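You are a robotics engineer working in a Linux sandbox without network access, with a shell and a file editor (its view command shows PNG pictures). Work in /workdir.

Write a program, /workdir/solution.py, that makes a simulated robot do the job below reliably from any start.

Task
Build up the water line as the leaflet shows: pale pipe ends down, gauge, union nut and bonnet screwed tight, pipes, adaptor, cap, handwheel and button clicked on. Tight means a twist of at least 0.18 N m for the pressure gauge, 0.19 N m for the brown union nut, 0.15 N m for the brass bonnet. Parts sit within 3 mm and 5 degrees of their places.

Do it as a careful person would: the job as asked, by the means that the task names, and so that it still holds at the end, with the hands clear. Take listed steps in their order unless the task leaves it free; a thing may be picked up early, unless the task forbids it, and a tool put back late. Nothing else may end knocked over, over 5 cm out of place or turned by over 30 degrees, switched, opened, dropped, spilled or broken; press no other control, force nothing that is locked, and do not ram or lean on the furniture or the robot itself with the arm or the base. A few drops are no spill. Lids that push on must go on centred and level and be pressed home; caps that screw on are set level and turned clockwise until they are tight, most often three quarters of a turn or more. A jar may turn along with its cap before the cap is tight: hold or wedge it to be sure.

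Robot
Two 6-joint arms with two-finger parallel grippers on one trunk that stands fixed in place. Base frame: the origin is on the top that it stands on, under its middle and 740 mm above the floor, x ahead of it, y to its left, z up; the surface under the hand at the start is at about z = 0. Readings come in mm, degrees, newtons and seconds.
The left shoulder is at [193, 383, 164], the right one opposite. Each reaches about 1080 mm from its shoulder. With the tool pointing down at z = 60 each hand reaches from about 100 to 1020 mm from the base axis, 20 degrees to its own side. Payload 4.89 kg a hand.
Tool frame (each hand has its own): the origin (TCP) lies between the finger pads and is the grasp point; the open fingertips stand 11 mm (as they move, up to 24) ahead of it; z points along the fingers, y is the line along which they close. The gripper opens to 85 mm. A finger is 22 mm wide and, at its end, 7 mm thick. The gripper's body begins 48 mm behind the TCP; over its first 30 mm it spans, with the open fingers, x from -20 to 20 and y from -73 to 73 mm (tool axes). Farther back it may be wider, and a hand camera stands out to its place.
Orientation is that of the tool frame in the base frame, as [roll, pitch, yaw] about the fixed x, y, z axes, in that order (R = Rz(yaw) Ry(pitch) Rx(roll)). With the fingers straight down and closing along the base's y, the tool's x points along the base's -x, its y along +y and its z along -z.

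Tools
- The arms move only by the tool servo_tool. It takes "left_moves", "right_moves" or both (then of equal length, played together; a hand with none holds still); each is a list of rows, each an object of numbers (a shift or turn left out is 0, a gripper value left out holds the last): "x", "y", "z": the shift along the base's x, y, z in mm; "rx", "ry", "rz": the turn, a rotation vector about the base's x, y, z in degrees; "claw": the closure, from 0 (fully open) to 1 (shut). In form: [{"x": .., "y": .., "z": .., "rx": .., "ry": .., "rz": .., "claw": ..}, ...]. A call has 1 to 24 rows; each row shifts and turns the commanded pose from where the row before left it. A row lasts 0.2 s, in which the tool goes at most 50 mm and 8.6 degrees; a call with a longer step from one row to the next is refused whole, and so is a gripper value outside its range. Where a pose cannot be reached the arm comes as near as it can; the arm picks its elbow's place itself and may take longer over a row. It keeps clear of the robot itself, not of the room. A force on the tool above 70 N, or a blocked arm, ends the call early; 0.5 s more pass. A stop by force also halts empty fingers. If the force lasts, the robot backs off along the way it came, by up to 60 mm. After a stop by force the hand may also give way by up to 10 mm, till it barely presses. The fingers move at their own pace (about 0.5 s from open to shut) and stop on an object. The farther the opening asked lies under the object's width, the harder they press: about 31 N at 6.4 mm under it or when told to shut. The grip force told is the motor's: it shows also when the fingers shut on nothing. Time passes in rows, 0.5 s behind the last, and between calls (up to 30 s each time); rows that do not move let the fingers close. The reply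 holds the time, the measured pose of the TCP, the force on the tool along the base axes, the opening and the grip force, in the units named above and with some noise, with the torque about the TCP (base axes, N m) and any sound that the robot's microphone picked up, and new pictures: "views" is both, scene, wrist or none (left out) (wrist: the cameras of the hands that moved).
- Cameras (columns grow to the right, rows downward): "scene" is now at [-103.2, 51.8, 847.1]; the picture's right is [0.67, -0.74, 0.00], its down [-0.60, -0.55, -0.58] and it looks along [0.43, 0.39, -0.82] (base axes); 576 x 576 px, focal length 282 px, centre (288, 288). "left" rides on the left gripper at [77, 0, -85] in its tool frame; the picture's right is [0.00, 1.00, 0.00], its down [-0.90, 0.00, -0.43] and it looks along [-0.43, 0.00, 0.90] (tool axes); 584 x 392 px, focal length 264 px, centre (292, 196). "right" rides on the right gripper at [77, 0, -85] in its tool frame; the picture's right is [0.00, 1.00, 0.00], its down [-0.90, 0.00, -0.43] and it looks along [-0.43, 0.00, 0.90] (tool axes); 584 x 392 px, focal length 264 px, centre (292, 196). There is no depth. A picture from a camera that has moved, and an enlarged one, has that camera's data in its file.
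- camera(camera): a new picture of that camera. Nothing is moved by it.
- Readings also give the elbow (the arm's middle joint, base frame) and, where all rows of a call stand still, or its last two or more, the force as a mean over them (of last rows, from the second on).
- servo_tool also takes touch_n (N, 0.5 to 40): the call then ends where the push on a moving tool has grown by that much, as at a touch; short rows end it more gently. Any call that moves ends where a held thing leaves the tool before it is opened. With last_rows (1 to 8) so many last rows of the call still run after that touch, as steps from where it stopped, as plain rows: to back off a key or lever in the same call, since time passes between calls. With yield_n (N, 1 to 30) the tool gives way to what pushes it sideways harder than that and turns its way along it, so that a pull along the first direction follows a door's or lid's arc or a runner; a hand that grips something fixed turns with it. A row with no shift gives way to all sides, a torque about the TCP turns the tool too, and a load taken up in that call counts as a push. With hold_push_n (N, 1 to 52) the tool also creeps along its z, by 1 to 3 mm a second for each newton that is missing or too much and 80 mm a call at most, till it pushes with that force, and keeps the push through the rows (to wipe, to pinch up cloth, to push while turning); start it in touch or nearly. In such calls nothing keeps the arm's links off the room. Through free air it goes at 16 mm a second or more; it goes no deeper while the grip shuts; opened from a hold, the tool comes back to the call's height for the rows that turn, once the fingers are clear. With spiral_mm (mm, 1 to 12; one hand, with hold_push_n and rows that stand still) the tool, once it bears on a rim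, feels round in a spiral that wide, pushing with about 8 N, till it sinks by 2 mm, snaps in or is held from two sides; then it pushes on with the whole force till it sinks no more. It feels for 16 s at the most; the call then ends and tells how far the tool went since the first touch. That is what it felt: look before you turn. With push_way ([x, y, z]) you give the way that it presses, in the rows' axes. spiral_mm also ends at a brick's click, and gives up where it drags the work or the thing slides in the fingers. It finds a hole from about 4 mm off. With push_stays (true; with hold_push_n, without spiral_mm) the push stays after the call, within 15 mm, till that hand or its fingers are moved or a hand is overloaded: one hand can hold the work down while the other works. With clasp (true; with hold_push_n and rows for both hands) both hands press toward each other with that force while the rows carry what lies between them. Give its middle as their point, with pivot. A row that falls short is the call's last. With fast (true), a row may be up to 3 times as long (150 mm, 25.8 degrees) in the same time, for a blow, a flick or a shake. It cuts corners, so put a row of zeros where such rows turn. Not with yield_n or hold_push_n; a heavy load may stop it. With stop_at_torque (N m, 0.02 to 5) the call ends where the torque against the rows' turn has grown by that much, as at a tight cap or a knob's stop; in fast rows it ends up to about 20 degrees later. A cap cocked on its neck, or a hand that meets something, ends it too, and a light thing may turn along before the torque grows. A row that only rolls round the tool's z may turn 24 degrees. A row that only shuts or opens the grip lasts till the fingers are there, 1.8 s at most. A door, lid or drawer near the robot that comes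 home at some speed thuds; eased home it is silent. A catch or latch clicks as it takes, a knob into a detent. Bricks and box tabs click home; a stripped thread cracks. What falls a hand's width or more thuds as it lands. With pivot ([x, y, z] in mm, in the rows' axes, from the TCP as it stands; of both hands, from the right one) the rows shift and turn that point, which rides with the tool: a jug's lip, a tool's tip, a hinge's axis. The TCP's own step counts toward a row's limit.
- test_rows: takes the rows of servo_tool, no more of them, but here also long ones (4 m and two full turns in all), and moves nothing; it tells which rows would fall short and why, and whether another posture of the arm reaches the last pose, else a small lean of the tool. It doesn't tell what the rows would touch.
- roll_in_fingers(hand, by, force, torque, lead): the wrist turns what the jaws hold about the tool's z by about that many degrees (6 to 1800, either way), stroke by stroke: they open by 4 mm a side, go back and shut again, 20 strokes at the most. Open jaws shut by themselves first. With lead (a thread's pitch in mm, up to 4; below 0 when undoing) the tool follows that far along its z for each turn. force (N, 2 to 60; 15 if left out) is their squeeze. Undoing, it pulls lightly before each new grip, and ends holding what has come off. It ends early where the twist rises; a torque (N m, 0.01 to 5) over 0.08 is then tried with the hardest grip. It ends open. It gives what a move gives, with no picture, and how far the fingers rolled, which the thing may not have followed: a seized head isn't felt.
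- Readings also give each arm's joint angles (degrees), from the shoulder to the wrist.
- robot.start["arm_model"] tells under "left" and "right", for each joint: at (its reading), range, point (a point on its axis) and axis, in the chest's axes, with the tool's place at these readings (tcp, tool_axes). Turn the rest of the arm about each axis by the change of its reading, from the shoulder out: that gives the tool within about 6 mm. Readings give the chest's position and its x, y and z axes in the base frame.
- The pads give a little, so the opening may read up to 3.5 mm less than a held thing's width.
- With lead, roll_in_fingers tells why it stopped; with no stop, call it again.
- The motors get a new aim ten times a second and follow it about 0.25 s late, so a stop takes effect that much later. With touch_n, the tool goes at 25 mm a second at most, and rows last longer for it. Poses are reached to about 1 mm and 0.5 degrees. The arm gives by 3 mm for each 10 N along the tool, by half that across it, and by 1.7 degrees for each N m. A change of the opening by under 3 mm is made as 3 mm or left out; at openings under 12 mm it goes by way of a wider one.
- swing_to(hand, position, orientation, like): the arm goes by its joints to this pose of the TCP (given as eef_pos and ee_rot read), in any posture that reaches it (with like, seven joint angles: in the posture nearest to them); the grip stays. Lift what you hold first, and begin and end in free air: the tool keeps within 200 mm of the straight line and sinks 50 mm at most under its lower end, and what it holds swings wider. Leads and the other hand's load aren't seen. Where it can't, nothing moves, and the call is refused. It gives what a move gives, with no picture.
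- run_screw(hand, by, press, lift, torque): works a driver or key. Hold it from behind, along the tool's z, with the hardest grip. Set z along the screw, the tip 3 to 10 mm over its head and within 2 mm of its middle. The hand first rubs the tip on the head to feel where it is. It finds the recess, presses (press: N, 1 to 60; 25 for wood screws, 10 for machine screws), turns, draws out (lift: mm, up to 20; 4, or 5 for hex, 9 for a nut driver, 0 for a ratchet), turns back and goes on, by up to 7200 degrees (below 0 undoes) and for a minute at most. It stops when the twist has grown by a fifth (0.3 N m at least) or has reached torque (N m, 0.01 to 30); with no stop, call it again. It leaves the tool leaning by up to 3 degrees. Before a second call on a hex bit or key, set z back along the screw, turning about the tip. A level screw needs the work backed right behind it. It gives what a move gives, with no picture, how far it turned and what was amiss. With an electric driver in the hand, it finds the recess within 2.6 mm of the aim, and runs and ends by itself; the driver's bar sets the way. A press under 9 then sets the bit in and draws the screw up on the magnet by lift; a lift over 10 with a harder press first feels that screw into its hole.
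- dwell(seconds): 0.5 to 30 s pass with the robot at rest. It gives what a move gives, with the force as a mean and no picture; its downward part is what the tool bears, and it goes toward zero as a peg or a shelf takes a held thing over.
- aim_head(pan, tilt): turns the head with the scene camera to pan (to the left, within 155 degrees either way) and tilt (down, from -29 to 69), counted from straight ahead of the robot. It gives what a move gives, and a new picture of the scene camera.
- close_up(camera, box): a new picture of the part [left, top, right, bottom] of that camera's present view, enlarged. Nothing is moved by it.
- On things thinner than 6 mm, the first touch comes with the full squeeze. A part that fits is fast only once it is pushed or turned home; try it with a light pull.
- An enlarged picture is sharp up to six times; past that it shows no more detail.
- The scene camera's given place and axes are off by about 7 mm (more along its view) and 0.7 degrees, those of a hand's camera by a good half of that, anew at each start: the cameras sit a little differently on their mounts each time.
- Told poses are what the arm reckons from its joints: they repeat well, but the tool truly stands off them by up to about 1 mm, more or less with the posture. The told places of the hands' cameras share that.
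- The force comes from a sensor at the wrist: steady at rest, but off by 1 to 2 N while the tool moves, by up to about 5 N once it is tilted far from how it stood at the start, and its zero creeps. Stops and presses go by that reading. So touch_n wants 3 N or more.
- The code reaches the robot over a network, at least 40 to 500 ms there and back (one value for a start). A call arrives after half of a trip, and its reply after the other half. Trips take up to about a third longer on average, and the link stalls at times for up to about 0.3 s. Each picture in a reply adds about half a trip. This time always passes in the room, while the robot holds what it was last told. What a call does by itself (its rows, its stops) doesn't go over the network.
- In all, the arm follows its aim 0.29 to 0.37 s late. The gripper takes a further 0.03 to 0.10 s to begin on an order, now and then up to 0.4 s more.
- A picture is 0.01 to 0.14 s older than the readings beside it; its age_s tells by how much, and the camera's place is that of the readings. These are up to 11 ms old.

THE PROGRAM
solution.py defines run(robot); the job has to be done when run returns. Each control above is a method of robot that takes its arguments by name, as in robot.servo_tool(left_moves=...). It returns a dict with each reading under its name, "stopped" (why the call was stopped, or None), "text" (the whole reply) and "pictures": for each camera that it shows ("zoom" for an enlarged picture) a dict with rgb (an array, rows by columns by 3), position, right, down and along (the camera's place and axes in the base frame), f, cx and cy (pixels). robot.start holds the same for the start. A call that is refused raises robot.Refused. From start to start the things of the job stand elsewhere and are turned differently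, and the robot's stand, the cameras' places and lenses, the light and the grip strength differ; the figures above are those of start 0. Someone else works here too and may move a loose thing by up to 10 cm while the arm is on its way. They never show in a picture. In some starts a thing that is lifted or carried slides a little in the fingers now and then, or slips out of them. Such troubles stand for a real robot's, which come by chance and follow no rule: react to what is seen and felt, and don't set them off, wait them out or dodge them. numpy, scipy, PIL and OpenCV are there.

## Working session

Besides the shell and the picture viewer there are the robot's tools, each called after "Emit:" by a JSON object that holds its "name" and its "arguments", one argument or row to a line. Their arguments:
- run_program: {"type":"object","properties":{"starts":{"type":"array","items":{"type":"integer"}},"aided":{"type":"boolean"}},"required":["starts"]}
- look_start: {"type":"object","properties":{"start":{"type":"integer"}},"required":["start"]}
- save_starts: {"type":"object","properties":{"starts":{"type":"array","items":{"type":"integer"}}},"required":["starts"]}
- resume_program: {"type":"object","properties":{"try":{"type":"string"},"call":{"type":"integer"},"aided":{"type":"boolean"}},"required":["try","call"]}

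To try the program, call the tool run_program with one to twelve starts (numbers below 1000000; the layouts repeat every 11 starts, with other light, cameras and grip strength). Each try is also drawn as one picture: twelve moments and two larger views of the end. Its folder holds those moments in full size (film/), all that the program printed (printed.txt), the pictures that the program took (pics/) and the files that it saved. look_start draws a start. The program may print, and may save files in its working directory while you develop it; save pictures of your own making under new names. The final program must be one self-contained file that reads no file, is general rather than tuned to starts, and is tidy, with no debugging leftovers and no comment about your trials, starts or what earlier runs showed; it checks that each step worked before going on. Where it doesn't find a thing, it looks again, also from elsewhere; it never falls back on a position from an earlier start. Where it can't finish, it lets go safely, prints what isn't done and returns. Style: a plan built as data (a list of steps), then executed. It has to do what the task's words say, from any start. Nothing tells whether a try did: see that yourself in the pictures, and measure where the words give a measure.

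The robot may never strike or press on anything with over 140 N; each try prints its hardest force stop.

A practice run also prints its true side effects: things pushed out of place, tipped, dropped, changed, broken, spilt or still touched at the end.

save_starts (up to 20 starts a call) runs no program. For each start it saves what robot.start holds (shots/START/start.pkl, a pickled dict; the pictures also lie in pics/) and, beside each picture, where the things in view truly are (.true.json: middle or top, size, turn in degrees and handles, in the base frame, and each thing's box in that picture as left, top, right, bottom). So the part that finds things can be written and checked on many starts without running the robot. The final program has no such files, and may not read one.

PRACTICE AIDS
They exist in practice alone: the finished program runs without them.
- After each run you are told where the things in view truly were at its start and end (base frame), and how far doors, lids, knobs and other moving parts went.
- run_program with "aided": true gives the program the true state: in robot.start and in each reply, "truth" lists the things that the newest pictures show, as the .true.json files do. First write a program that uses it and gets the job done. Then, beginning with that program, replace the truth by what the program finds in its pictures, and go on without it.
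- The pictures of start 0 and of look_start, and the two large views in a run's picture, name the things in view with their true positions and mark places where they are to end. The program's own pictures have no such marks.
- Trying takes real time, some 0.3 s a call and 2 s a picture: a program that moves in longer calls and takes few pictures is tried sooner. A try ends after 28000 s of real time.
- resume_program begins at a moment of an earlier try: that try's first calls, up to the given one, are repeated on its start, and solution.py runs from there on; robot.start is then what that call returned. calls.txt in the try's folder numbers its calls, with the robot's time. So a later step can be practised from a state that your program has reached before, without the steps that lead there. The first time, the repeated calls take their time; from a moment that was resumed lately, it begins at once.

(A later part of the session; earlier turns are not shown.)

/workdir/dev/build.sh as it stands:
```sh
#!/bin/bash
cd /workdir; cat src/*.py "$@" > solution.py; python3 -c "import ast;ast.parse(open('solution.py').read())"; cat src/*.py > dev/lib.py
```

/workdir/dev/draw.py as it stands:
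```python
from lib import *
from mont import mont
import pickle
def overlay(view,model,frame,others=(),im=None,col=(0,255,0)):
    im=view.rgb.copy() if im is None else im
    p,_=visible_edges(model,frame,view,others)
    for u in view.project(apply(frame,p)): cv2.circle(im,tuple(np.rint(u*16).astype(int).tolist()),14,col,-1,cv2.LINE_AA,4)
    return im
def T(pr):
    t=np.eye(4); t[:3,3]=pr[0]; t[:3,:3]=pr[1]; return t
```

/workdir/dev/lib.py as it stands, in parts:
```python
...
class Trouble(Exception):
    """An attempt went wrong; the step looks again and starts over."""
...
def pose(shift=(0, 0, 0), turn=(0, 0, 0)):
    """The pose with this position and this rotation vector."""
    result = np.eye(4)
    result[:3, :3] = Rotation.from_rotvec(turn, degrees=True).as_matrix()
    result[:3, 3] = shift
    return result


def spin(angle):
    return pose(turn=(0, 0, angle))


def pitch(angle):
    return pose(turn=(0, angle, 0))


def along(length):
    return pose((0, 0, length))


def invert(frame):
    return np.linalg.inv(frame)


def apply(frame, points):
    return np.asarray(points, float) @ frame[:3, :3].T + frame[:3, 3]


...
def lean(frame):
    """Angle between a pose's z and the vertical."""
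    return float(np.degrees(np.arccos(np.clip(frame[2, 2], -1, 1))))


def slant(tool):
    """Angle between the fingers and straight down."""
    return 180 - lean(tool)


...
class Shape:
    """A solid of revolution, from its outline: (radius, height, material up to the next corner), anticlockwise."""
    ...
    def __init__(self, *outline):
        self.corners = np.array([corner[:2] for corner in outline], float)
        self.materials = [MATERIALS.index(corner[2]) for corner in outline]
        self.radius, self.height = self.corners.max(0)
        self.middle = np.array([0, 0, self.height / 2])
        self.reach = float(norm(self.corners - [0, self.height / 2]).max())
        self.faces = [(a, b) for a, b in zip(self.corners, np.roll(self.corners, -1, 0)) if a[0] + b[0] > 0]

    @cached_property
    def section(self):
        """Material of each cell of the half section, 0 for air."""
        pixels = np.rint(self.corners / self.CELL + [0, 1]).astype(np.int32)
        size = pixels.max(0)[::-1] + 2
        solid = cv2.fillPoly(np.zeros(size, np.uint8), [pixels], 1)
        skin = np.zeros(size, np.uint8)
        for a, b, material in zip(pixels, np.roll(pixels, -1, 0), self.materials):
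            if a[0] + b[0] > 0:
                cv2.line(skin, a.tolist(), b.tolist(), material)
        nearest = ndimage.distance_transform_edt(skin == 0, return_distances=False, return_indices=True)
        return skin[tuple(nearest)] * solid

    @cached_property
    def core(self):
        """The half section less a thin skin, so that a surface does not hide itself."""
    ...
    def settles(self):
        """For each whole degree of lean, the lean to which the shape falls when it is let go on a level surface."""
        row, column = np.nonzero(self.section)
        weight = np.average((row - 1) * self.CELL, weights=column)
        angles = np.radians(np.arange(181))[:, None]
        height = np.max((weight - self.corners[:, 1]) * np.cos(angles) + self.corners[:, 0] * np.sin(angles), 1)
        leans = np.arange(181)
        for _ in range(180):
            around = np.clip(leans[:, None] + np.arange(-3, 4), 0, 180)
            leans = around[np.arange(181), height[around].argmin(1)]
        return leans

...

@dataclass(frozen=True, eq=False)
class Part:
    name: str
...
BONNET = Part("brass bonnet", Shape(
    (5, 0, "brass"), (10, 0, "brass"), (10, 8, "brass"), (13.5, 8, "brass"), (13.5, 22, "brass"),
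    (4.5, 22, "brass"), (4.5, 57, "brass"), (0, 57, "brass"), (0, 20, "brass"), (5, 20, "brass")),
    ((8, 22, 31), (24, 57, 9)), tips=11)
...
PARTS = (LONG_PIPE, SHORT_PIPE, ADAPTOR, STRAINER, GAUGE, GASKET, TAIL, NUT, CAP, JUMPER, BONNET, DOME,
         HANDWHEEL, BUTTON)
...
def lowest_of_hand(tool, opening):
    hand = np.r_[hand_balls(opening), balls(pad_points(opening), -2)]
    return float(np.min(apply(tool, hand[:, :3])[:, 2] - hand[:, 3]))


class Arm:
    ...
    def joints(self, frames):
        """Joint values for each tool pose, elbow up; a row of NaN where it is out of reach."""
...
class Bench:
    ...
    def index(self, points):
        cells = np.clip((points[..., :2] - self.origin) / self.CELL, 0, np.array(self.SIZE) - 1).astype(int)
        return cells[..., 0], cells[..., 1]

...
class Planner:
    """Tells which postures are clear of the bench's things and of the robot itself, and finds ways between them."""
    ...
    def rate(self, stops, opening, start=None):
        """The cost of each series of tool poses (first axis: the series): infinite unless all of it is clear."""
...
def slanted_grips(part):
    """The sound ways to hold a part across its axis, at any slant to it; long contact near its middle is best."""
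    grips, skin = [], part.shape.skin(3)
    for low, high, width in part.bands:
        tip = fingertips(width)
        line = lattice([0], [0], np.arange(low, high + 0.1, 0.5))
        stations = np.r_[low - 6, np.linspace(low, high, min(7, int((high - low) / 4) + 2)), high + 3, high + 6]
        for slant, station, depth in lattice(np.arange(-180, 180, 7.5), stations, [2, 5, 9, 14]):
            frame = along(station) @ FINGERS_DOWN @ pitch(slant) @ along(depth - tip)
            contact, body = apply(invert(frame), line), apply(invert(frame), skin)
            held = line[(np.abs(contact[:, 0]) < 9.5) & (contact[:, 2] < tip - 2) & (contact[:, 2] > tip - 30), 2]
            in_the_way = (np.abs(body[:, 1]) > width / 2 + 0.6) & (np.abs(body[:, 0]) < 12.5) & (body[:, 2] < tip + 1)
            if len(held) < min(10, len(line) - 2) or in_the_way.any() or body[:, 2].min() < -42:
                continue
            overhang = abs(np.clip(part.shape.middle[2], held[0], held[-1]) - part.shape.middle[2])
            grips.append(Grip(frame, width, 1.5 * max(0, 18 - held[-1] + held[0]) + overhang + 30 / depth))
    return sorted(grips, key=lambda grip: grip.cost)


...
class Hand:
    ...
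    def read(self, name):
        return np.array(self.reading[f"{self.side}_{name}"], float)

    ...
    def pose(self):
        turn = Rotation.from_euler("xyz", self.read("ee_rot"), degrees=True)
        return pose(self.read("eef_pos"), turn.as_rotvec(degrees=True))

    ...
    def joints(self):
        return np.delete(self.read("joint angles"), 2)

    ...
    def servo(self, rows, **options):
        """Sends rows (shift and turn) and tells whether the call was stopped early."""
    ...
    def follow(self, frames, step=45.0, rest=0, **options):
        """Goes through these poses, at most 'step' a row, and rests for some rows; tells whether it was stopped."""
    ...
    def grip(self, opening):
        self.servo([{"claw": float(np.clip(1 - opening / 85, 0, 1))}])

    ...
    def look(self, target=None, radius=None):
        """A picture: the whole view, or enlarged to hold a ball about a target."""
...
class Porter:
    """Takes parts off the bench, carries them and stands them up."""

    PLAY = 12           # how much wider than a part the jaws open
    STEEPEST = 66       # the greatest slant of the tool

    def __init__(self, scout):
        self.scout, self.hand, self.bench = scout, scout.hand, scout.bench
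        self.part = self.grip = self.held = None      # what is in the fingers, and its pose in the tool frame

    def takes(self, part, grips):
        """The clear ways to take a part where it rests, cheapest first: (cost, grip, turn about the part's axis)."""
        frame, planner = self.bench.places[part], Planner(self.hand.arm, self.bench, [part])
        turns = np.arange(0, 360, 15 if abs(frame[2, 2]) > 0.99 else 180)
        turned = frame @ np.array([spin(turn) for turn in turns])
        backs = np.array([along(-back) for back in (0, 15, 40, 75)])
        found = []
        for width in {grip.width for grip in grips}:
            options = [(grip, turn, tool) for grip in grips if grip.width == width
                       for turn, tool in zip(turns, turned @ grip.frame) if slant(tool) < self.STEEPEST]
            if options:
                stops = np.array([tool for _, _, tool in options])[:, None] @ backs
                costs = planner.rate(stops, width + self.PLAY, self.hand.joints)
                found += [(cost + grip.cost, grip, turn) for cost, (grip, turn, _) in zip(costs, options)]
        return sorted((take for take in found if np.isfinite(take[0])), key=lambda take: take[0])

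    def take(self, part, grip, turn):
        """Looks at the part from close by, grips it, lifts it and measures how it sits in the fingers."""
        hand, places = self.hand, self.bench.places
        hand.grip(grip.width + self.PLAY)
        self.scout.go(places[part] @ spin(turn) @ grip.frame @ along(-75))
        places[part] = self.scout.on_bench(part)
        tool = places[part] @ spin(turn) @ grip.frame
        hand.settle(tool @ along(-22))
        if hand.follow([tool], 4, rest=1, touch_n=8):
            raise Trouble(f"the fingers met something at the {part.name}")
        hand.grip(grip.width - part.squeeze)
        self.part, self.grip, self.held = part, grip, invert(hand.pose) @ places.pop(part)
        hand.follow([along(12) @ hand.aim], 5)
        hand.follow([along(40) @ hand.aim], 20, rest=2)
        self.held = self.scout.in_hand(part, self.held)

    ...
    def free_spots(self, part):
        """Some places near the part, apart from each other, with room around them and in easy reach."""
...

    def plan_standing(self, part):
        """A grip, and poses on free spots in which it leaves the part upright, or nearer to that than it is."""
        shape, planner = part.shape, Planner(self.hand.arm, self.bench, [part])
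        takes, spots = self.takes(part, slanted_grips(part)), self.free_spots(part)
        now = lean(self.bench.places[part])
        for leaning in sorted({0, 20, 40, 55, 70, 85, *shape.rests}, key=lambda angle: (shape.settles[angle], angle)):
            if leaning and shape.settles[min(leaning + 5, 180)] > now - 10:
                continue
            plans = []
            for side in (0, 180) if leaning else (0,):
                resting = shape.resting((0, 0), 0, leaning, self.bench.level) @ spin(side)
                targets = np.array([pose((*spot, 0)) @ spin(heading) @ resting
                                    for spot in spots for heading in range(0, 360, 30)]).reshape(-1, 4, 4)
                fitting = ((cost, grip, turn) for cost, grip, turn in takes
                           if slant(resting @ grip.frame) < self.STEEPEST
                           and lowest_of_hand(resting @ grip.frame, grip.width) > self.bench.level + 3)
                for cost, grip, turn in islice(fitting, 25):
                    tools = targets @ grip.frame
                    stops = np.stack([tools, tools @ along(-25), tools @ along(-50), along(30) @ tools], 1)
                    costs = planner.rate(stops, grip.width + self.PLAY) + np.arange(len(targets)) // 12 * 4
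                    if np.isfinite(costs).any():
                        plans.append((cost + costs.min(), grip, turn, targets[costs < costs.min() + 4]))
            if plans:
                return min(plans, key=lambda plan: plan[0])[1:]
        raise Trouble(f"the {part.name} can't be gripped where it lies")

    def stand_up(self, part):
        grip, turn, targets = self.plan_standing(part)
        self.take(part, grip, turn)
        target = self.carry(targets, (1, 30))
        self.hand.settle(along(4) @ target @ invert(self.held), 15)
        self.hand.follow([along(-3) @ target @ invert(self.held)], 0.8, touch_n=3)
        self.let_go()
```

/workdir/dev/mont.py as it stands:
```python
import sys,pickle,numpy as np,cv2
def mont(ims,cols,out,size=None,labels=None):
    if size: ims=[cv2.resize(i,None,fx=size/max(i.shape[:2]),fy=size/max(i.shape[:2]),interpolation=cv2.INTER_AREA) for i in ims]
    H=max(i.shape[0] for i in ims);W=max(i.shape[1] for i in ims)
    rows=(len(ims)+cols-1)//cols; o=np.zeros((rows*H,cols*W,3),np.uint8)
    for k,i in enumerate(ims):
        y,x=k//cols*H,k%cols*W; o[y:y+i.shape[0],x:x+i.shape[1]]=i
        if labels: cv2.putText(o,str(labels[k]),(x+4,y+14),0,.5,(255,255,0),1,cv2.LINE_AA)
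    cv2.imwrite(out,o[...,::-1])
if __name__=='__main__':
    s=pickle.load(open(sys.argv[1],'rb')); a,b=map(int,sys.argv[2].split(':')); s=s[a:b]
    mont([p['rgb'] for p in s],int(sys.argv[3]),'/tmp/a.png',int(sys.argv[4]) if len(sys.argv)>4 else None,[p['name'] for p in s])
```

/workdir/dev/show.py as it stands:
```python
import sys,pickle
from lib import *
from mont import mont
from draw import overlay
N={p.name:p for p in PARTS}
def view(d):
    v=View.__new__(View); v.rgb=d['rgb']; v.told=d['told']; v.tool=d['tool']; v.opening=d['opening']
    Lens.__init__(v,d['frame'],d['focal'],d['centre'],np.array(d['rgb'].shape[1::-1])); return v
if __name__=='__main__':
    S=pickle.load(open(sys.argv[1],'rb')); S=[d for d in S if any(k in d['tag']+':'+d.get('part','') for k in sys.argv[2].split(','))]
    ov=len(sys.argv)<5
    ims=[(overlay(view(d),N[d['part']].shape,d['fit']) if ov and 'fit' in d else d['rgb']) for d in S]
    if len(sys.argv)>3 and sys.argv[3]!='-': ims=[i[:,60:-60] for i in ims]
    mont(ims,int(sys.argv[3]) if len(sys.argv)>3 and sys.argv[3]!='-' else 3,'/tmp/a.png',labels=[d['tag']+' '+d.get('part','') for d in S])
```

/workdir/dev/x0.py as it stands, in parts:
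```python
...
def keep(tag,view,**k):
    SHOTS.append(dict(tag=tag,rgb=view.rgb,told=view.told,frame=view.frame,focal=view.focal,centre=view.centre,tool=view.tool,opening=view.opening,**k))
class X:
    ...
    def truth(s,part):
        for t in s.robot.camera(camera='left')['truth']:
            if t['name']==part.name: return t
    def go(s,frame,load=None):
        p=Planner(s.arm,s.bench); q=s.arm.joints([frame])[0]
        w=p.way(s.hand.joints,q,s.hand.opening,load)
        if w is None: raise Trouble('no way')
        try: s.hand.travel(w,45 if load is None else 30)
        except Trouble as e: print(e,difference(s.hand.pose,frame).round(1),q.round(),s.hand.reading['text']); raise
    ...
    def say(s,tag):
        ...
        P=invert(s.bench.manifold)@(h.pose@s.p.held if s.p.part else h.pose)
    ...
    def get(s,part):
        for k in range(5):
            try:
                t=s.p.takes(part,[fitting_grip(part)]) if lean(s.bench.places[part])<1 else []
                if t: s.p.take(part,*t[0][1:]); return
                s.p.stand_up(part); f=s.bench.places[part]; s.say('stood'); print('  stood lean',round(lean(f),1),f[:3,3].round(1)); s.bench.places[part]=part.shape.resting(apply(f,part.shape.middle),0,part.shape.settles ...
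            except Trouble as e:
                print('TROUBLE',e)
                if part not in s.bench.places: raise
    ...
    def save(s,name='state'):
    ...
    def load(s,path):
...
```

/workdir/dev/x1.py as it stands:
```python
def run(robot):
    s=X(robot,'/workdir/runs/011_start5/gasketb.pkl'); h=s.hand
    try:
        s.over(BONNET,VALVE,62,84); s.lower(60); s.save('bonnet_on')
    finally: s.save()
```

View /tmp/a.png

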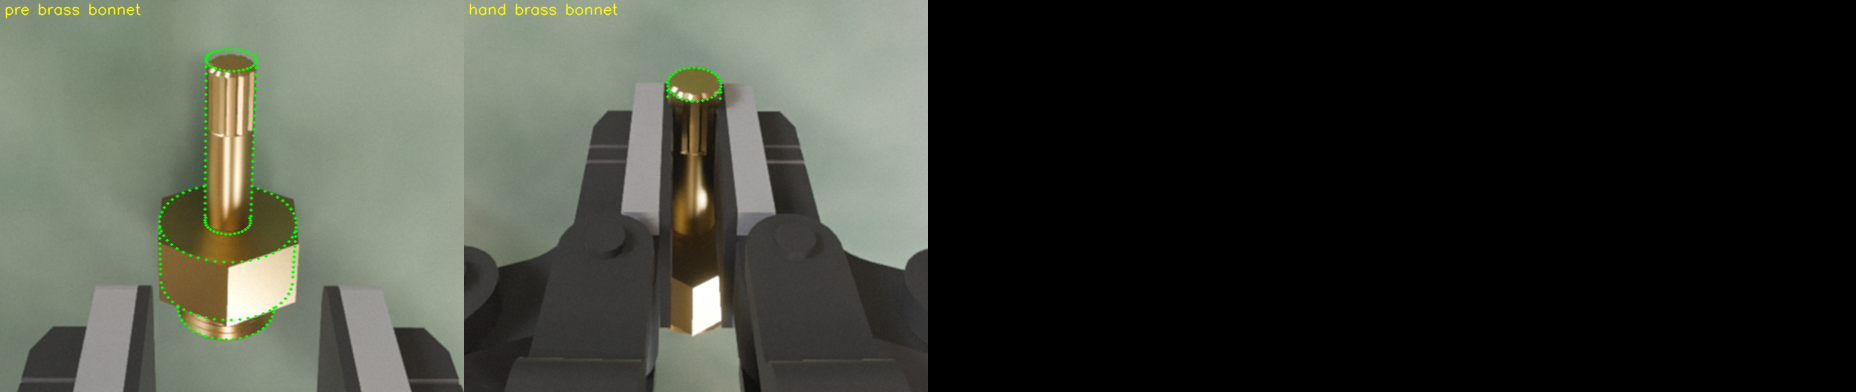

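```bash
cd /workdir; python3 - <<'EOF'
s=open('src/80_carry.py').read()
s=s.replace("plans.append((cost + costs.min(), grip, turn, targets[costs < costs.min() + 4]))","plans.append((cost + costs.min(), grip, turn, targets))")
s=s.replace("costs = planner.rate(stops, grip.width + self.PLAY) + np.arange(len(targets)) // 12 * 4","costs = planner.rate(stops, grip.width + self.PLAY)")
open('src/80_carry.py','w').write(s)
s=open('dev/x0.py').read()
s=s.replace("        p=Planner(s.arm,s.bench); q=s.arm.joints([frame])[0]","        p=Planner(s.arm,s.bench); q=s.arm.joints([frame])[0]; s.n+=1")
open('dev/x0.py','w').write(s)
EOF
dev/build.sh dev/x0.py dev/x1.py; cd dev; cat > t3.py <<'EOF'
from lib import *
import pickle,time
exec(open('x0.py').read())
class R: start=pickle.load(open('/workdir/shots/5/start.pkl','rb'))
s=X(R,'/workdir/runs/011_start5/gasketb.pkl')
g,turn,T=s.p.plan_standing(BONNET)
p=Planner(s.arm,s.bench,[BONNET])
tools=T@g.frame
print(g.width,g.cost,slant(tools[0]),lean(T[0]),g.frame.round(2))
for k in (0,1,2):
  stops=np.stack([along(k)@tools,along(30)@tools],1); print(p.rate(stops,g.width+12).reshape(-1,12).round())
print(T[::12,:2,3])
EOF
python3 t3.py
```

```text
9 5.833333333333334 62.499999999999986 20.00000000000001 [[-0.13  0.   -0.99 16.36]
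 [ 0.    1.    0.    0.  ]
 [ 0.99  0.   -0.13 42.65]
 [ 0.    0.    0.    1.  ]]
[[inf 37. inf  0. inf inf inf inf inf inf inf inf]
 [inf inf inf 25. inf inf inf inf inf inf inf inf]
 [inf 16. inf  0. inf inf inf inf inf inf inf inf]
 [inf 17. inf  0.  0. inf inf inf  0. inf inf inf]
 [inf inf 17. inf inf inf inf inf inf 14. inf inf]
 [inf 14. inf  0.  0. inf inf inf inf inf inf inf]]
[[inf 37. inf  0. inf inf inf inf inf inf inf inf]
 [inf inf inf 25. inf inf inf inf inf inf inf inf]
 [inf 16. inf  0. inf inf inf inf inf inf inf inf]
 [inf 17. inf  0.  0. inf inf inf  0. inf inf inf]
 [inf inf 17. inf inf inf inf inf inf 14. inf inf]
 [inf 14. inf  0.  0. inf inf inf inf inf inf inf]]
[[inf 37. inf  0. inf inf inf inf inf inf inf inf]
 [inf inf inf 25. 60. inf inf inf inf inf inf inf]
 [inf 16. inf  0. inf inf inf inf inf inf inf inf]
 [inf 17. inf  0.  0. inf inf inf  0. inf inf inf]
 [inf inf 17. inf inf inf inf inf inf 14. inf inf]
 [inf 14. inf  0.  0. inf inf inf inf inf inf inf]]
[[481.25242592 141.        ]
 [431.25242592 191.        ]
 [421.25242592 101.        ]
 [371.25242592 151.        ]
 [441.25242592 261.        ]
 [361.25242592 221.        ]]
```

```bash
cd /workdir; python3 - <<'EOF'
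s=open('src/65_grip.py').read()
s+='''def above_bench(tool, grip):
    """Whether the hand, in this pose and grip, keeps off a bare top at height zero."""
    return slant(tool) < STEEPEST and lowest_of_hand(tool, grip.width) > 3


@cache
def standing_grip(part, leaning):
    """A grip that stands the part up from this lean at once, in the frame that Shape.resting gives; or None."""
    resting = part.shape.resting((0, 0), 0, leaning)
    grips = [Grip(spin(turn) @ grip.frame, grip.width, grip.cost) for grip in slanted_grips(part) for turn in (0, 180)
             if above_bench(grip.frame, grip) and above_bench(resting @ spin(turn) @ grip.frame, grip)]
    return min(grips, key=lambda grip: grip.cost + 0.3 * slant(resting @ grip.frame), default=None)


'''
s=s.replace('''@dataclass(frozen=True, eq=False)
class Grip:''','''PLAY = 12           # how much wider than a part the jaws open
STEEPEST = 66       # the greatest slant of the tool


@dataclass(frozen=True, eq=False)
class Grip:''')
open('src/65_grip.py','w').write(s)
s=open('src/80_carry.py').read()
s=s.replace('''    PLAY = 12           # how much wider than a part the jaws open
    STEEPEST = 66       # the greatest slant of the tool

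''','').replace('self.PLAY','PLAY').replace('self.STEEPEST','STEEPEST')
s=s.replace("invert(hand.pose) @ places.pop(part)","invert(hand.pose) @ places.pop(part) @ spin(turn)")
a=s.index("    def plan_standing"); b=s.index("    def stand_up")
s=s[:a]+'''    def plan_standing(self, part):
        """A grip, and poses on free spots to which it brings the part: upright, or else a step on the way there."""
        shape, now = part.shape, lean(self.bench.places[part])
        takes, spots = self.takes(part, slanted_grips(part)), self.free_spots(part)
        sites = np.array([pose((*spot, self.bench.level)) @ spin(heading)
                          for spot in spots for heading in range(0, 360, 30)]).reshape(-1, 4, 4)
        planner = Planner(self.hand.arm, self.bench, [part])

        def rate(tools, grip):
            stops = np.stack([tools, tools @ along(-35), tools @ along(-75), along(30) @ tools], 1)
            return planner.rate(stops, grip.width + PLAY)

        rests = [rest for rest in shape.rests if rest < now + 5 and standing_grip(part, rest)]
        topples = [angle for angle in range(40, 130, 15) if shape.settles[angle + 8] < min(angle, now - 10)]
        for leaning in rests + topples:
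            resting, plans = shape.resting((0, 0), 0, leaning), []
            later = standing_grip(part, leaning) if leaning in rests[1:] else None
            onward = rate(sites @ resting @ later.frame, later) if later else 0
            fitting = ((cost, grip, turn, resting @ spin(side)) for cost, grip, turn in takes
                       for side in ((0, 180) if leaning else (0,))
                       if above_bench(resting @ spin(side) @ grip.frame, grip))
            for cost, grip, turn, placed in islice(fitting, 25):
                costs = rate(sites @ placed @ grip.frame, grip) + onward
                if np.isfinite(costs).any():
                    plans.append((cost + costs.min(), grip, turn, sites[costs < costs.min() + 30] @ placed))
            if plans:
                return min(plans, key=lambda plan: plan[0])[1:]
        raise Trouble(f"the {part.name} can't be gripped where it lies")

'''+s[b:]
open('src/80_carry.py','w').write(s)
EOF
dev/build.sh dev/x0.py dev/x1.py; cd dev; python3 t3.py | head -8; cat > t1.py <<'EOF'
from lib import *
import time
for p in PARTS:
    t=time.time(); o=[]
    for r in p.shape.rests:
        g=standing_grip(p,r); o.append((int(r),g and (round(slant(p.shape.resting((0,0),0,r)@g.frame)),round(slant(g.frame)),round(g.cost),g.width)))
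    print(p.name,o,round(time.time()-t,1))
EOF
python3 t1.py
```

```text
9 3.3333333333333335 0.0 89.99999999999999 [[ -0.    0.    1.  -16.5]
 [  0.    1.    0.    0. ]
 [ -1.    0.   -0.   35. ]
 [  0.    0.    0.    1. ]]
long brown pipe [(0, (0, 0, 2, 25)), (90, (30, 60, 9, 25)), (180, None)] 0.8
short brown pipe [(0, (0, 0, 2, 25)), (90, (30, 60, 8, 25)), (180, None)] 1.0
blue adaptor [(0, (0, 0, 2, 34)), (90, (30, 60, 3, 34)), (180, None)] 1.0
orange strainer washer [(0, (0, 0, 27, 18.5)), (72, (12, 60, 31, 18.5)), (180, None)] 0.5
pressure gauge [(0, (0, 0, 5, 52.5)), (67, (7, 60, 5, 52.5)), (88, (28, 60, 5, 52.5)), (180, None)] 1.5
black union gasket [(0, (0, 0, 25, 36)), (180, None)] 0.3
brown union tail [(0, (0, 0, 2, 31.5)), (96, (36, 60, 3, 31.5)), (180, None)] 1.0
brown union nut [(0, (0, 0, 5, 53)), (90, (30, 60, 9, 53)), (180, None)] 0.9
white test cap [(0, (0, 0, 2, 32.5)), (90, (30, 60, 3, 32.5)), (124, None), (180, None)] 1.1
brass jumper [(0, (0, 0, 2, 6)), (104, None), (180, None)] 1.0
brass bonnet [(0, (0, 0, 3, 9)), (90, (45, 45, 10, 9)), (180, None)] 1.5
chrome cover dome [(0, (0, 0, 21, 52)), (180, None)] 0.4
red handwheel [(0, (0, 0, 11, 46)), (90, (30, 60, 11, 46)), (180, None)] 0.7
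blue index button [(0, (0, 0, 21, 17)), (55, (3, 52, 23, 17)), (90, None), (180, None)] 0.6Traceback (most recent call last):
  File "/workdir/dev/t3.py", line 11, in <module>
    stops=np.stack([along(k)@tools,along(30)@tools],1); print(p.rate(stops,g.width+12).reshape(-1,12).round())
                                                              ~~~~~~~~~~~~~~~~~~~~~~~~~~~~~~~~^^^^^^^
ValueError: cannot reshape array of size 33 into shape (12)
```

```bash
cd /workdir; python3 - <<'EOF'
s=open('src/20_shape.py').read()
s=s.replace('''    @cached_property
    def settles(self):''','''    @cached_property
    def weight(self):
        """Height of the centre of mass."""
        row, column = np.nonzero(self.section)
        return np.average((row - 1) * self.CELL, weights=column)

    @cached_property
    def settles(self):''')
s=s.replace('''        row, column = np.nonzero(self.section)
        weight = np.average((row - 1) * self.CELL, weights=column)
        angles = np.radians(np.arange(181))[:, None]
        height = np.max((weight - self.corners[:, 1]) * np.cos(angles) + self.corners[:, 0] * np.sin(angles), 1)
''','''        angles = np.radians(np.arange(181))[:, None]
        height = np.max((self.weight - self.corners[:, 1]) * np.cos(angles) + self.corners[:, 0] * np.sin(angles), 1)
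''')
open('src/20_shape.py','w').write(s)
s=open('src/65_grip.py').read()
s=s.replace("for low, high, width in part.bands:","for rank, (low, high, width) in enumerate(part.bands):")
s=s.replace("""            overhang = abs(np.clip(part.shape.middle[2], held[0], held[-1]) - part.shape.middle[2])
            grips.append(Grip(frame, width, 1.5 * max(0, 18 - held[-1] + held[0]) + overhang + 30 / depth))""",
"""            overhang = abs(np.clip(part.shape.weight, held[0], held[-1]) - part.shape.weight)
            grips.append(Grip(frame, width, 1.5 * max(0, 18 - np.ptp(held)) + overhang + 30 / depth + 8 * rank))""")
s=s.replace("for slant, station","for angle, station").replace("pitch(slant)","pitch(angle)")
a=s.index("@cache\ndef standing_grip")
s=s[:a]+'''@cache
def standing(part, rest):
    """How a part that rests at this lean is stood up with one grip, or None.

    Gives the least lean at which it can be let go and falls upright, and a grip in the frame of Shape.resting.
    """
    shape = part.shape
    resting = shape.resting((0, 0), 0, rest)
    grips = [Grip(spin(turn) @ grip.frame, grip.width, grip.cost) for grip in slanted_grips(part) for turn in (0, 180)]
    grips = [grip for grip in grips if above_bench(resting @ grip.frame, grip)]
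    for release in range(0, int(np.argmax(shape.settles > 0)) - 10, 15):
        released = shape.resting((0, 0), 0, release)
        sound = [grip for grip in grips if above_bench(released @ grip.frame, grip)]
        if sound:
            return release, min(sound, key=lambda grip: grip.cost + 0.3 * slant(resting @ grip.frame))
    return None


'''
open('src/65_grip.py','w').write(s)
s=open('src/80_carry.py').read()
s=s.replace("shape, now = part.shape, lean(self.bench.places[part])","shape, now = part.shape, part.shape.settles[round(lean(self.bench.places[part]))]")
a=s.index("        rests = [rest for"); b=s.index("            fitting = (")
s=s[:a]+'''        options = [(standing(part, now)[0], None)] if standing(part, now) else []
        options += [(rest, standing(part, rest)[1]) for rest in shape.rests if 0 < rest <= now and standing(part, rest)]
        for leaning, later in options + [(now, None)]:
            resting, plans = shape.resting((0, 0), 0, leaning), []
            onward = rate(sites @ resting @ later.frame, later) if later else 0
'''+s[b:]
open('src/80_carry.py','w').write(s)
EOF
dev/build.sh dev/x0.py dev/x1.py; cd dev; cat > t1.py <<'EOF'
from lib import *
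import time
for p in PARTS:
    t=time.time(); o=[]
    for r in p.shape.rests:
        g=standing(p,r); o.append((int(r),g and (g[0],round(slant(p.shape.resting((0,0),0,r)@g[1].frame)),round(g[1].cost),g[1].width)))
    print(p.name,o,round(time.time()-t,1))
EOF
python3 t1.py
```

```text
long brown pipe [(0, (0, 0, 2, 25)), (90, (0, 30, 9, 25)), (180, None)] 0.9
short brown pipe [(0, (0, 0, 2, 25)), (90, (0, 30, 8, 25)), (180, None)] 1.1
blue adaptor [(0, (0, 0, 2, 34)), (90, (0, 30, 3, 34)), (180, None)] 1.1
orange strainer washer [(0, (0, 0, 25, 18.5)), (72, (0, 12, 29, 18.5)), (180, None)] 0.6
pressure gauge [(0, (0, 0, 2, 52.5)), (67, (0, 7, 2, 52.5)), (88, (0, 28, 2, 52.5)), (180, None)] 1.5
black union gasket [(0, (0, 0, 23, 36)), (180, None)] 0.4
brown union tail [(0, (0, 0, 2, 31.5)), (96, (0, 36, 4, 31.5)), (180, None)] 1.0
brown union nut [(0, (0, 0, 5, 53)), (90, (0, 30, 9, 53)), (180, None)] 1.0
white test cap [(0, (0, 0, 2, 32.5)), (90, (0, 30, 3, 32.5)), (124, (15, 49, 3, 32.5)), (180, None)] 1.3
brass jumper [(0, (0, 0, 4, 6)), (104, None), (180, None)] 0.9
brass bonnet [(0, (0, 0, 8, 31)), (90, (0, 30, 14, 31)), (180, None)] 1.3
chrome cover dome [(0, (0, 0, 24, 52)), (180, None)] 0.4
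red handwheel [(0, (0, 0, 11, 46)), (90, (0, 30, 11, 46)), (180, None)] 0.8
blue index button [(0, (0, 0, 21, 17)), (55, (0, 3, 23, 17)), (90, None), (180, None)] 0.6
```

Emit:
{"name": "resume_program", "arguments": {
  "try": "011_start5",
  "call": 164,
  "aided": true
}}

```text
start 5: the program ran to its end; ended at 367 s after 63 calls; force stops 0; side effects: wl bonnet is still touched; picture: runs/014_start5/film.png
truly, at the start (base frame, mm): orange strainer washer middle [475.0, 490.0, 8.0], turned 168.0 degrees; black union gasket middle [403.0, 503.0, 6.0], turned -70.0 degrees; brown union tail middle [344.0, 634.0, 18.0], turned -17.0 degrees; brass jumper middle [407.0, 274.0, 15.0], turned 95.0 degrees; chrome cover dome middle [219.0, 141.0, 12.0], turned -123.0 degrees; long brown pipe middle [298.0, 744.0, 13.0], turned 79.0 degrees; blue adaptor middle [465.0, 640.0, 17.0], turned 85.0 degrees; brass bonnet middle [518.0, 125.0, 13.0], turned 47.0 degrees; brown union nut middle [263.0, 529.0, 12.0], turned 106.0 degrees; pressure gauge middle [152.0, 650.0, 23.0], turned -35.0 degrees; short brown pipe middle [467.0, 354.0, 13.0], turned -153.0 degrees; red handwheel middle [271.0, 381.0, 11.0], turned -10.0 degrees; white test cap middle [232.0, 636.0, 13.0], turned -93.0 degrees; blue index button middle [293.0, 160.0, 7.0], turned -154.0 degrees; red cement tile middle [440.0, -5.0, 8.0], turned -85.0 degrees; blue cement tile middle [355.0, -5.0, 8.0], turned 94.0 degrees
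truly, at the end (base frame, mm): orange strainer washer middle [475.0, 490.0, 8.0], turned 168.0 degrees; black union gasket middle [339.0, 424.0, 69.0], turned 0.0 degrees; brown union tail middle [344.0, 634.0, 18.0], turned -17.0 degrees; brass jumper middle [340.0, 331.0, 69.0], turned 110.0 degrees; chrome cover dome middle [219.0, 141.0, 12.0], turned -123.0 degrees; long brown pipe middle [340.0, 520.0, 95.0], turned 152.0 degrees; blue adaptor middle [465.0, 640.0, 17.0], turned 85.0 degrees; brass bonnet middle [340.0, 330.0, 95.0], turned -119.0 degrees; brown union nut middle [263.0, 529.0, 12.0], turned 106.0 degrees; pressure gauge middle [152.0, 650.0, 23.0], turned -35.0 degrees; short brown pipe middle [467.0, 354.0, 13.0], turned -153.0 degrees; red handwheel middle [271.0, 381.0, 11.0], turned -10.0 degrees; white test cap middle [232.0, 636.0, 13.0], turned -93.0 degrees; blue index button middle [293.0, 160.0, 7.0], turned -154.0 degrees; leaflet middle [617.0, 435.0, 133.0], turned -91.0 degrees; green cross spacer middle [260.0, 15.0, 13.0], turned -66.0 degrees
 measured brass bonnet [ 0.8  -1.03  0.19] 0.73
 in hand brass bonnet [-1.41 -0.05  0.66] [-0.  -0.   0.1] 0.67 w 30.9 40.6
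 in hand brass bonnet [ 0.46 -0.25  0.03] [-0.1  0.   0.2] 0.66 w 30.9 40.7
   stood t 292.9 P [ 134.5 -257.    76.9] lean 164.6 F [-0.7 -0.4  0.5] M [ 0.12 -0.09 -0.03] w 42.9  []
  stood lean 89.9 [476.4 166.1  12.6]
 measured brass bonnet [-1.29  0.29  0.  ] 0.23
TROUBLE the fingers met something at the brass bonnet
  MOVED brass bonnet ([493.0, 136.0, 13.0], 90, 26.0)
TROUBLE moved
 measured brass bonnet [-0.51 -0.11  0.  ] 0.51
 in hand brass bonnet [-0.47  0.4   0.97] [-0.3 -0.3 -0.5] 0.72 w 30.9 40.8
 in hand brass bonnet [ 1.01 -1.2  -0.92] [ 0.1 -0.   0.2] 0.65 w 30.9 40.9
   stood t 341.3 P [  48.6 -272.4   51.4] lean 119.6 F [ 0.1  1.2 -1.7] M [0.04 0.06 0.14] w 43.2  []
  stood lean 0.3 [360.9 201.4   1.8]
 measured brass bonnet [ 1.09 -0.83  0.  ] 0.56
 in hand brass bonnet [-0.64 -0.9   1.2 ] [0.3 0.1 0. ] 0.75 w 26.7 41.0
 in hand brass bonnet [0.41 0.02 0.02] [-0.2  0.2 -0. ] 0.75 w 26.7 40.9
   over t 361.8 P [ -0.1 -94.1  87.3] lean 0.2 F [-0.2  0.  -0.5] M [ 0.   -0.05 -0.01] w 26.7  []
   lower t 367.1 P [  0.3 -95.2  65.6] lean 0.2 F [ 0.3 -1.5  1.4] M [-0.1  -0.07 -0.04] w 26.7 stopped in row 23 (left hand): the force on the tool changed []
```

```bash
cd /workdir; cat runs/014_start5/printed.txt | cut -c1-300; tail -2 runs/014_start5/calls.txt; cd dev;  python3 show.py ../runs/014_start5/shots.pkl bonnet 4
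```

```text
 measured brass bonnet [ 0.8  -1.03  0.19] 0.73
 in hand brass bonnet [-1.41 -0.05  0.66] [-0.  -0.   0.1] 0.67 w 30.9 40.6
 in hand brass bonnet [ 0.46 -0.25  0.03] [-0.1  0.   0.2] 0.66 w 30.9 40.7
   stood t 292.9 P [ 134.5 -257.    76.9] lean 164.6 F [-0.7 -0.4  0.5] M [ 0.12 -0.09 -0.03] w 42.9  []
  stood lean 89.9 [476.4 166.1  12.6]
 measured brass bonnet [-1.29  0.29  0.  ] 0.23
TROUBLE the fingers met something at the brass bonnet
  MOVED brass bonnet ([493.0, 136.0, 13.0], 90, 26.0)
TROUBLE moved
 measured brass bonnet [-0.51 -0.11  0.  ] 0.51
 in hand brass bonnet [-0.47  0.4   0.97] [-0.3 -0.3 -0.5] 0.72 w 30.9 40.8
 in hand brass bonnet [ 1.01 -1.2  -0.92] [ 0.1 -0.   0.2] 0.65 w 30.9 40.9
   stood t 341.3 P [  48.6 -272.4   51.4] lean 119.6 F [ 0.1  1.2 -1.7] M [0.04 0.06 0.14] w 43.2  []
  stood lean 0.3 [360.9 201.4   1.8]
 measured brass bonnet [ 1.09 -0.83  0.  ] 0.56
 in hand brass bonnet [-0.64 -0.9   1.2 ] [0.3 0.1 0. ] 0.75 w 26.7 41.0
 in hand brass bonnet [0.41 0.02 0.02] [-0.2  0.2 -0. ] 0.75 w 26.7 40.9
   over t 361.8 P [ -0.1 -94.1  87.3] lean 0.2 F [-0.2  0.  -0.5] M [ 0.   -0.05 -0.01] w 26.7  []
   lower t 367.1 P [  0.3 -95.2  65.6] lean 0.2 F [ 0.3 -1.5  1.4] M [-0.1  -0.07 -0.04] w 26.7 stopped in row 23 (left hand): the force on the tool changed []
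226 361.8 s servo_tool
227 367.1 s servo_tool
```

View /tmp/a.png

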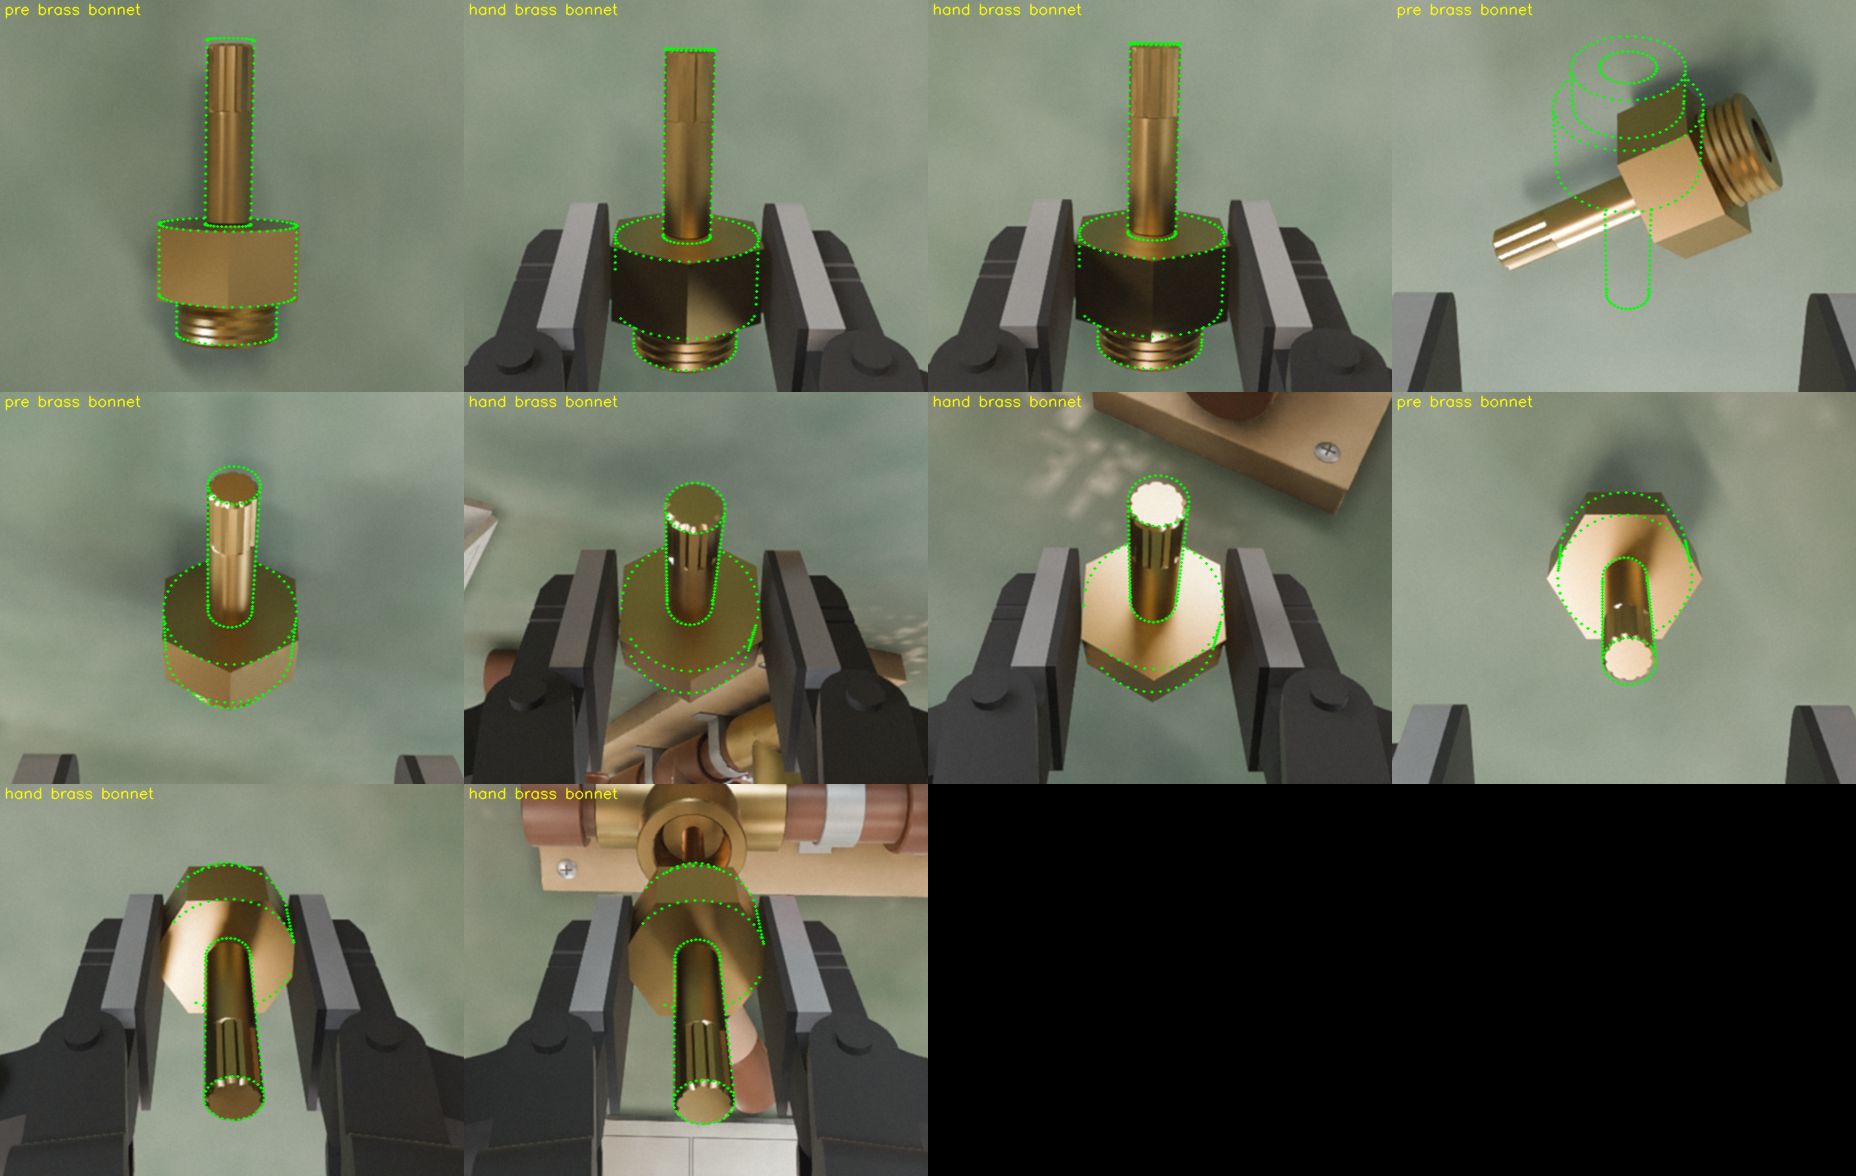

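```bash
cd /workdir; python3 - <<'EOF'
s=open('dev/x0.py').read()
s=s.replace("s.bench.places[part]=part.shape.resting(apply(f,part.shape.middle),0,","s.bench.places[part]=part.shape.resting(apply(f,part.shape.middle),np.degrees(np.arctan2(f[1,2],f[0,2])),")
s+='''    def turn(s,angle,step=15,**o):
        h=s.hand; c=(h.pose@s.p.held)[:3,3]; n=int(abs(angle)/step)
        h.servo([np.r_[0,0,0,0,0,np.sign(angle)*step]]*n,**o); s.say(f'turn {angle}'); print('      roll',h.joints[5],s.truth(s.p.part))
'''
open('dev/x0.py','w').write(s)
EOF
cat > dev/x1.py <<'EOF'
def run(robot):
    s=X(robot,'/workdir/runs/014_start5/bonnet_on.pkl'); h=s.hand; s.long=200
    try:
        print(h.joints)
        h.follow([along(-1.5)@h.aim],1); s.say('preload')
        for k in range(4):
            for j in range(3):
                s.turn(-30,stop_at_torque=.3)
                if h.reading['stopped']: break
            if h.reading['stopped']: break
            h.grip(40); s.turn(90); h.grip(0); s.say('regrip')
        keep('end',h.look())
    finally: s.save()
EOF
dev/build.sh dev/x0.py dev/x1.py
```

```text
(no output)
```

Emit:
{"name": "resume_program", "arguments": {
  "try": "014_start5",
  "call": 227,
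  "aided": true
}}

```text
start 5: the program ran to its end; ended at 407 s after 42 calls; force stops 0; side effects: wl bonnet is still touched; picture: runs/015_start5/film.png
truly, at the start (base frame, mm): orange strainer washer middle [475.0, 490.0, 8.0], turned 168.0 degrees; black union gasket middle [403.0, 503.0, 6.0], turned -70.0 degrees; brown union tail middle [344.0, 634.0, 18.0], turned -17.0 degrees; brass jumper middle [407.0, 274.0, 15.0], turned 95.0 degrees; chrome cover dome middle [219.0, 141.0, 12.0], turned -123.0 degrees; long brown pipe middle [298.0, 744.0, 13.0], turned 79.0 degrees; blue adaptor middle [465.0, 640.0, 17.0], turned 85.0 degrees; brass bonnet middle [518.0, 125.0, 13.0], turned 47.0 degrees; brown union nut middle [263.0, 529.0, 12.0], turned 106.0 degrees; pressure gauge middle [152.0, 650.0, 23.0], turned -35.0 degrees; short brown pipe middle [467.0, 354.0, 13.0], turned -153.0 degrees; red handwheel middle [271.0, 381.0, 11.0], turned -10.0 degrees; white test cap middle [232.0, 636.0, 13.0], turned -93.0 degrees; blue index button middle [293.0, 160.0, 7.0], turned -154.0 degrees; red cement tile middle [440.0, -5.0, 8.0], turned -85.0 degrees; blue cement tile middle [355.0, -5.0, 8.0], turned 94.0 degrees
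truly, at the end (base frame, mm): orange strainer washer middle [475.0, 490.0, 8.0], turned 168.0 degrees; black union gasket middle [339.0, 424.0, 69.0], turned 0.0 degrees; brown union tail middle [344.0, 634.0, 18.0], turned -17.0 degrees; chrome cover dome middle [219.0, 141.0, 12.0], turned -123.0 degrees; long brown pipe middle [340.0, 520.0, 95.0], turned 152.0 degrees; blue adaptor middle [465.0, 640.0, 17.0], turned 85.0 degrees; brass bonnet middle [340.0, 330.0, 93.0], turned -119.0 degrees; brown union nut middle [263.0, 529.0, 12.0], turned 106.0 degrees; pressure gauge middle [152.0, 650.0, 23.0], turned -35.0 degrees; short brown pipe middle [467.0, 354.0, 13.0], turned -153.0 degrees; red handwheel middle [271.0, 381.0, 11.0], turned -10.0 degrees; white test cap middle [232.0, 636.0, 13.0], turned -93.0 degrees; blue index button middle [293.0, 160.0, 7.0], turned -154.0 degrees; leaflet middle [617.0, 435.0, 133.0], turned -91.0 degrees; blue cement tile middle [355.0, -5.0, 8.0], turned 94.0 degrees; red cement tile middle [440.0, -5.0, 8.0], turned -85.0 degrees
 'brass bonnet', 'centre': [340.0, 330.0, 94.0], 'size': [31.0, 27.0, 57.0], 'yaw': 61.0, 'tilt': 0, 'foot_top_z': [66.0, 123.0]}
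   regrip t 387.1 P [  0.6 -95.4  64.5] lean 0.4 F [-0.2 -3.9  0.8] M [-0.16 -0.1  -0.03] w 26.7  []
   turn -30 t 388.3 P [ -0.1 -95.7  64.3] lean 0.4 F [-1.8 -4.8  0.3] M [-0.09 -0.02  0.  ] w 26.7  []
      roll -38.6 {'name': 'brass bonnet', 'centre': [340.0, 330.0, 94.0], 'size': [31.0, 27.0, 57.0], 'yaw': 31.0, 'tilt': 0, 'foot_top_z': [65.0, 123.0]}
   turn -30 t 389.7 P [ -0.8 -95.8  64.2] lean 0.5 F [-2.6 -5.6  0.6] M [ 0.01 -0.06 -0.02] w 26.7  []
      roll -68.1 {'name': 'brass bonnet', 'centre': [340.0, 330.0, 94.0], 'size': [31.0, 27.0, 57.0], 'yaw': 1.0, 'tilt': 0, 'foot_top_z': [65.0, 122.0]}
   turn -30 t 391.2 P [ -1.5 -95.4  64.2] lean 0.5 F [-5.1 -6.   2.6] M [-0.15  0.21  0.  ] w 26.7  []
      roll -98.3 {'name': 'brass bonnet', 'centre': [340.0, 330.0, 94.0], 'size': [31.0, 27.0, 57.0], 'yaw': -29.0, 'tilt': 0, 'foot_top_z': [65.0, 122.0]}
   turn 90 t 395.1 P [  0.7 -94.1  63.9] lean 0.5 F [-0.3  0.3  0.4] M [-0.02 -0.06 -0.03] w 39.9  []
      roll -8.5 {'name': 'brass bonnet', 'centre': [340.0, 330.0, 94.0], 'size': [31.0, 27.0, 57.0], 'yaw': -29.0, 'tilt': 0, 'foot_top_z': [65.0, 122.0]}
   regrip t 396.5 P [  0.7 -95.4  64.3] lean 0.5 F [-0.5 -3.7  1.2] M [-0.08 -0.1  -0.04] w 30.9  []
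   turn -30 t 397.8 P [ -0.  -95.7  64.1] lean 0.5 F [-1.3 -5.1  0.2] M [-0.09 -0.07  0.  ] w 30.9  []
      roll -38.4 {'name': 'brass bonnet', 'centre': [340.0, 330.0, 94.0], 'size': [31.0, 27.0, 57.0], 'yaw': -58.0, 'tilt': 0, 'foot_top_z': [65.0, 122.0]}
   turn -30 t 399.2 P [ -0.8 -95.8  63.9] lean 0.7 F [-0.6 -8.7  0.5] M [-0.07 -0.13 -0.01] w 30.9  []
      roll -68.8 {'name': 'brass bonnet', 'centre': [340.0, 330.0, 93.0], 'size': [31.0, 27.0, 57.0], 'yaw': -88.0, 'tilt': 0, 'foot_top_z': [65.0, 122.0]}
   turn -30 t 400.9 P [ -1.3 -95.7  63.8] lean 0.7 F [-3.7 -9.1  1.7] M [-0.21 -0.08  0.  ] w 30.9  []
      roll -98.5 {'name': 'brass bonnet', 'centre': [340.0, 330.0, 93.0], 'size': [31.0, 27.0, 57.0], 'yaw': -118.0, 'tilt': 0, 'foot_top_z': [65.0, 122.0]}
   turn 90 t 404.7 P [  0.4 -94.1  63.8] lean 0.3 F [-0.4  0.2  0.4] M [-0.01 -0.09 -0.01] w 39.9  []
      roll -8.3 {'name': 'brass bonnet', 'centre': [340.0, 330.0, 93.0], 'size': [31.0, 27.0, 57.0], 'yaw': -118.0, 'tilt': 0, 'foot_top_z': [65.0, 122.0]}
   regrip t 406.2 P [  0.3 -95.6  63.8] lean 0.5 F [-0.9 -3.4  1. ] M [-0.05 -0.1  -0.03] w 26.7  []
```

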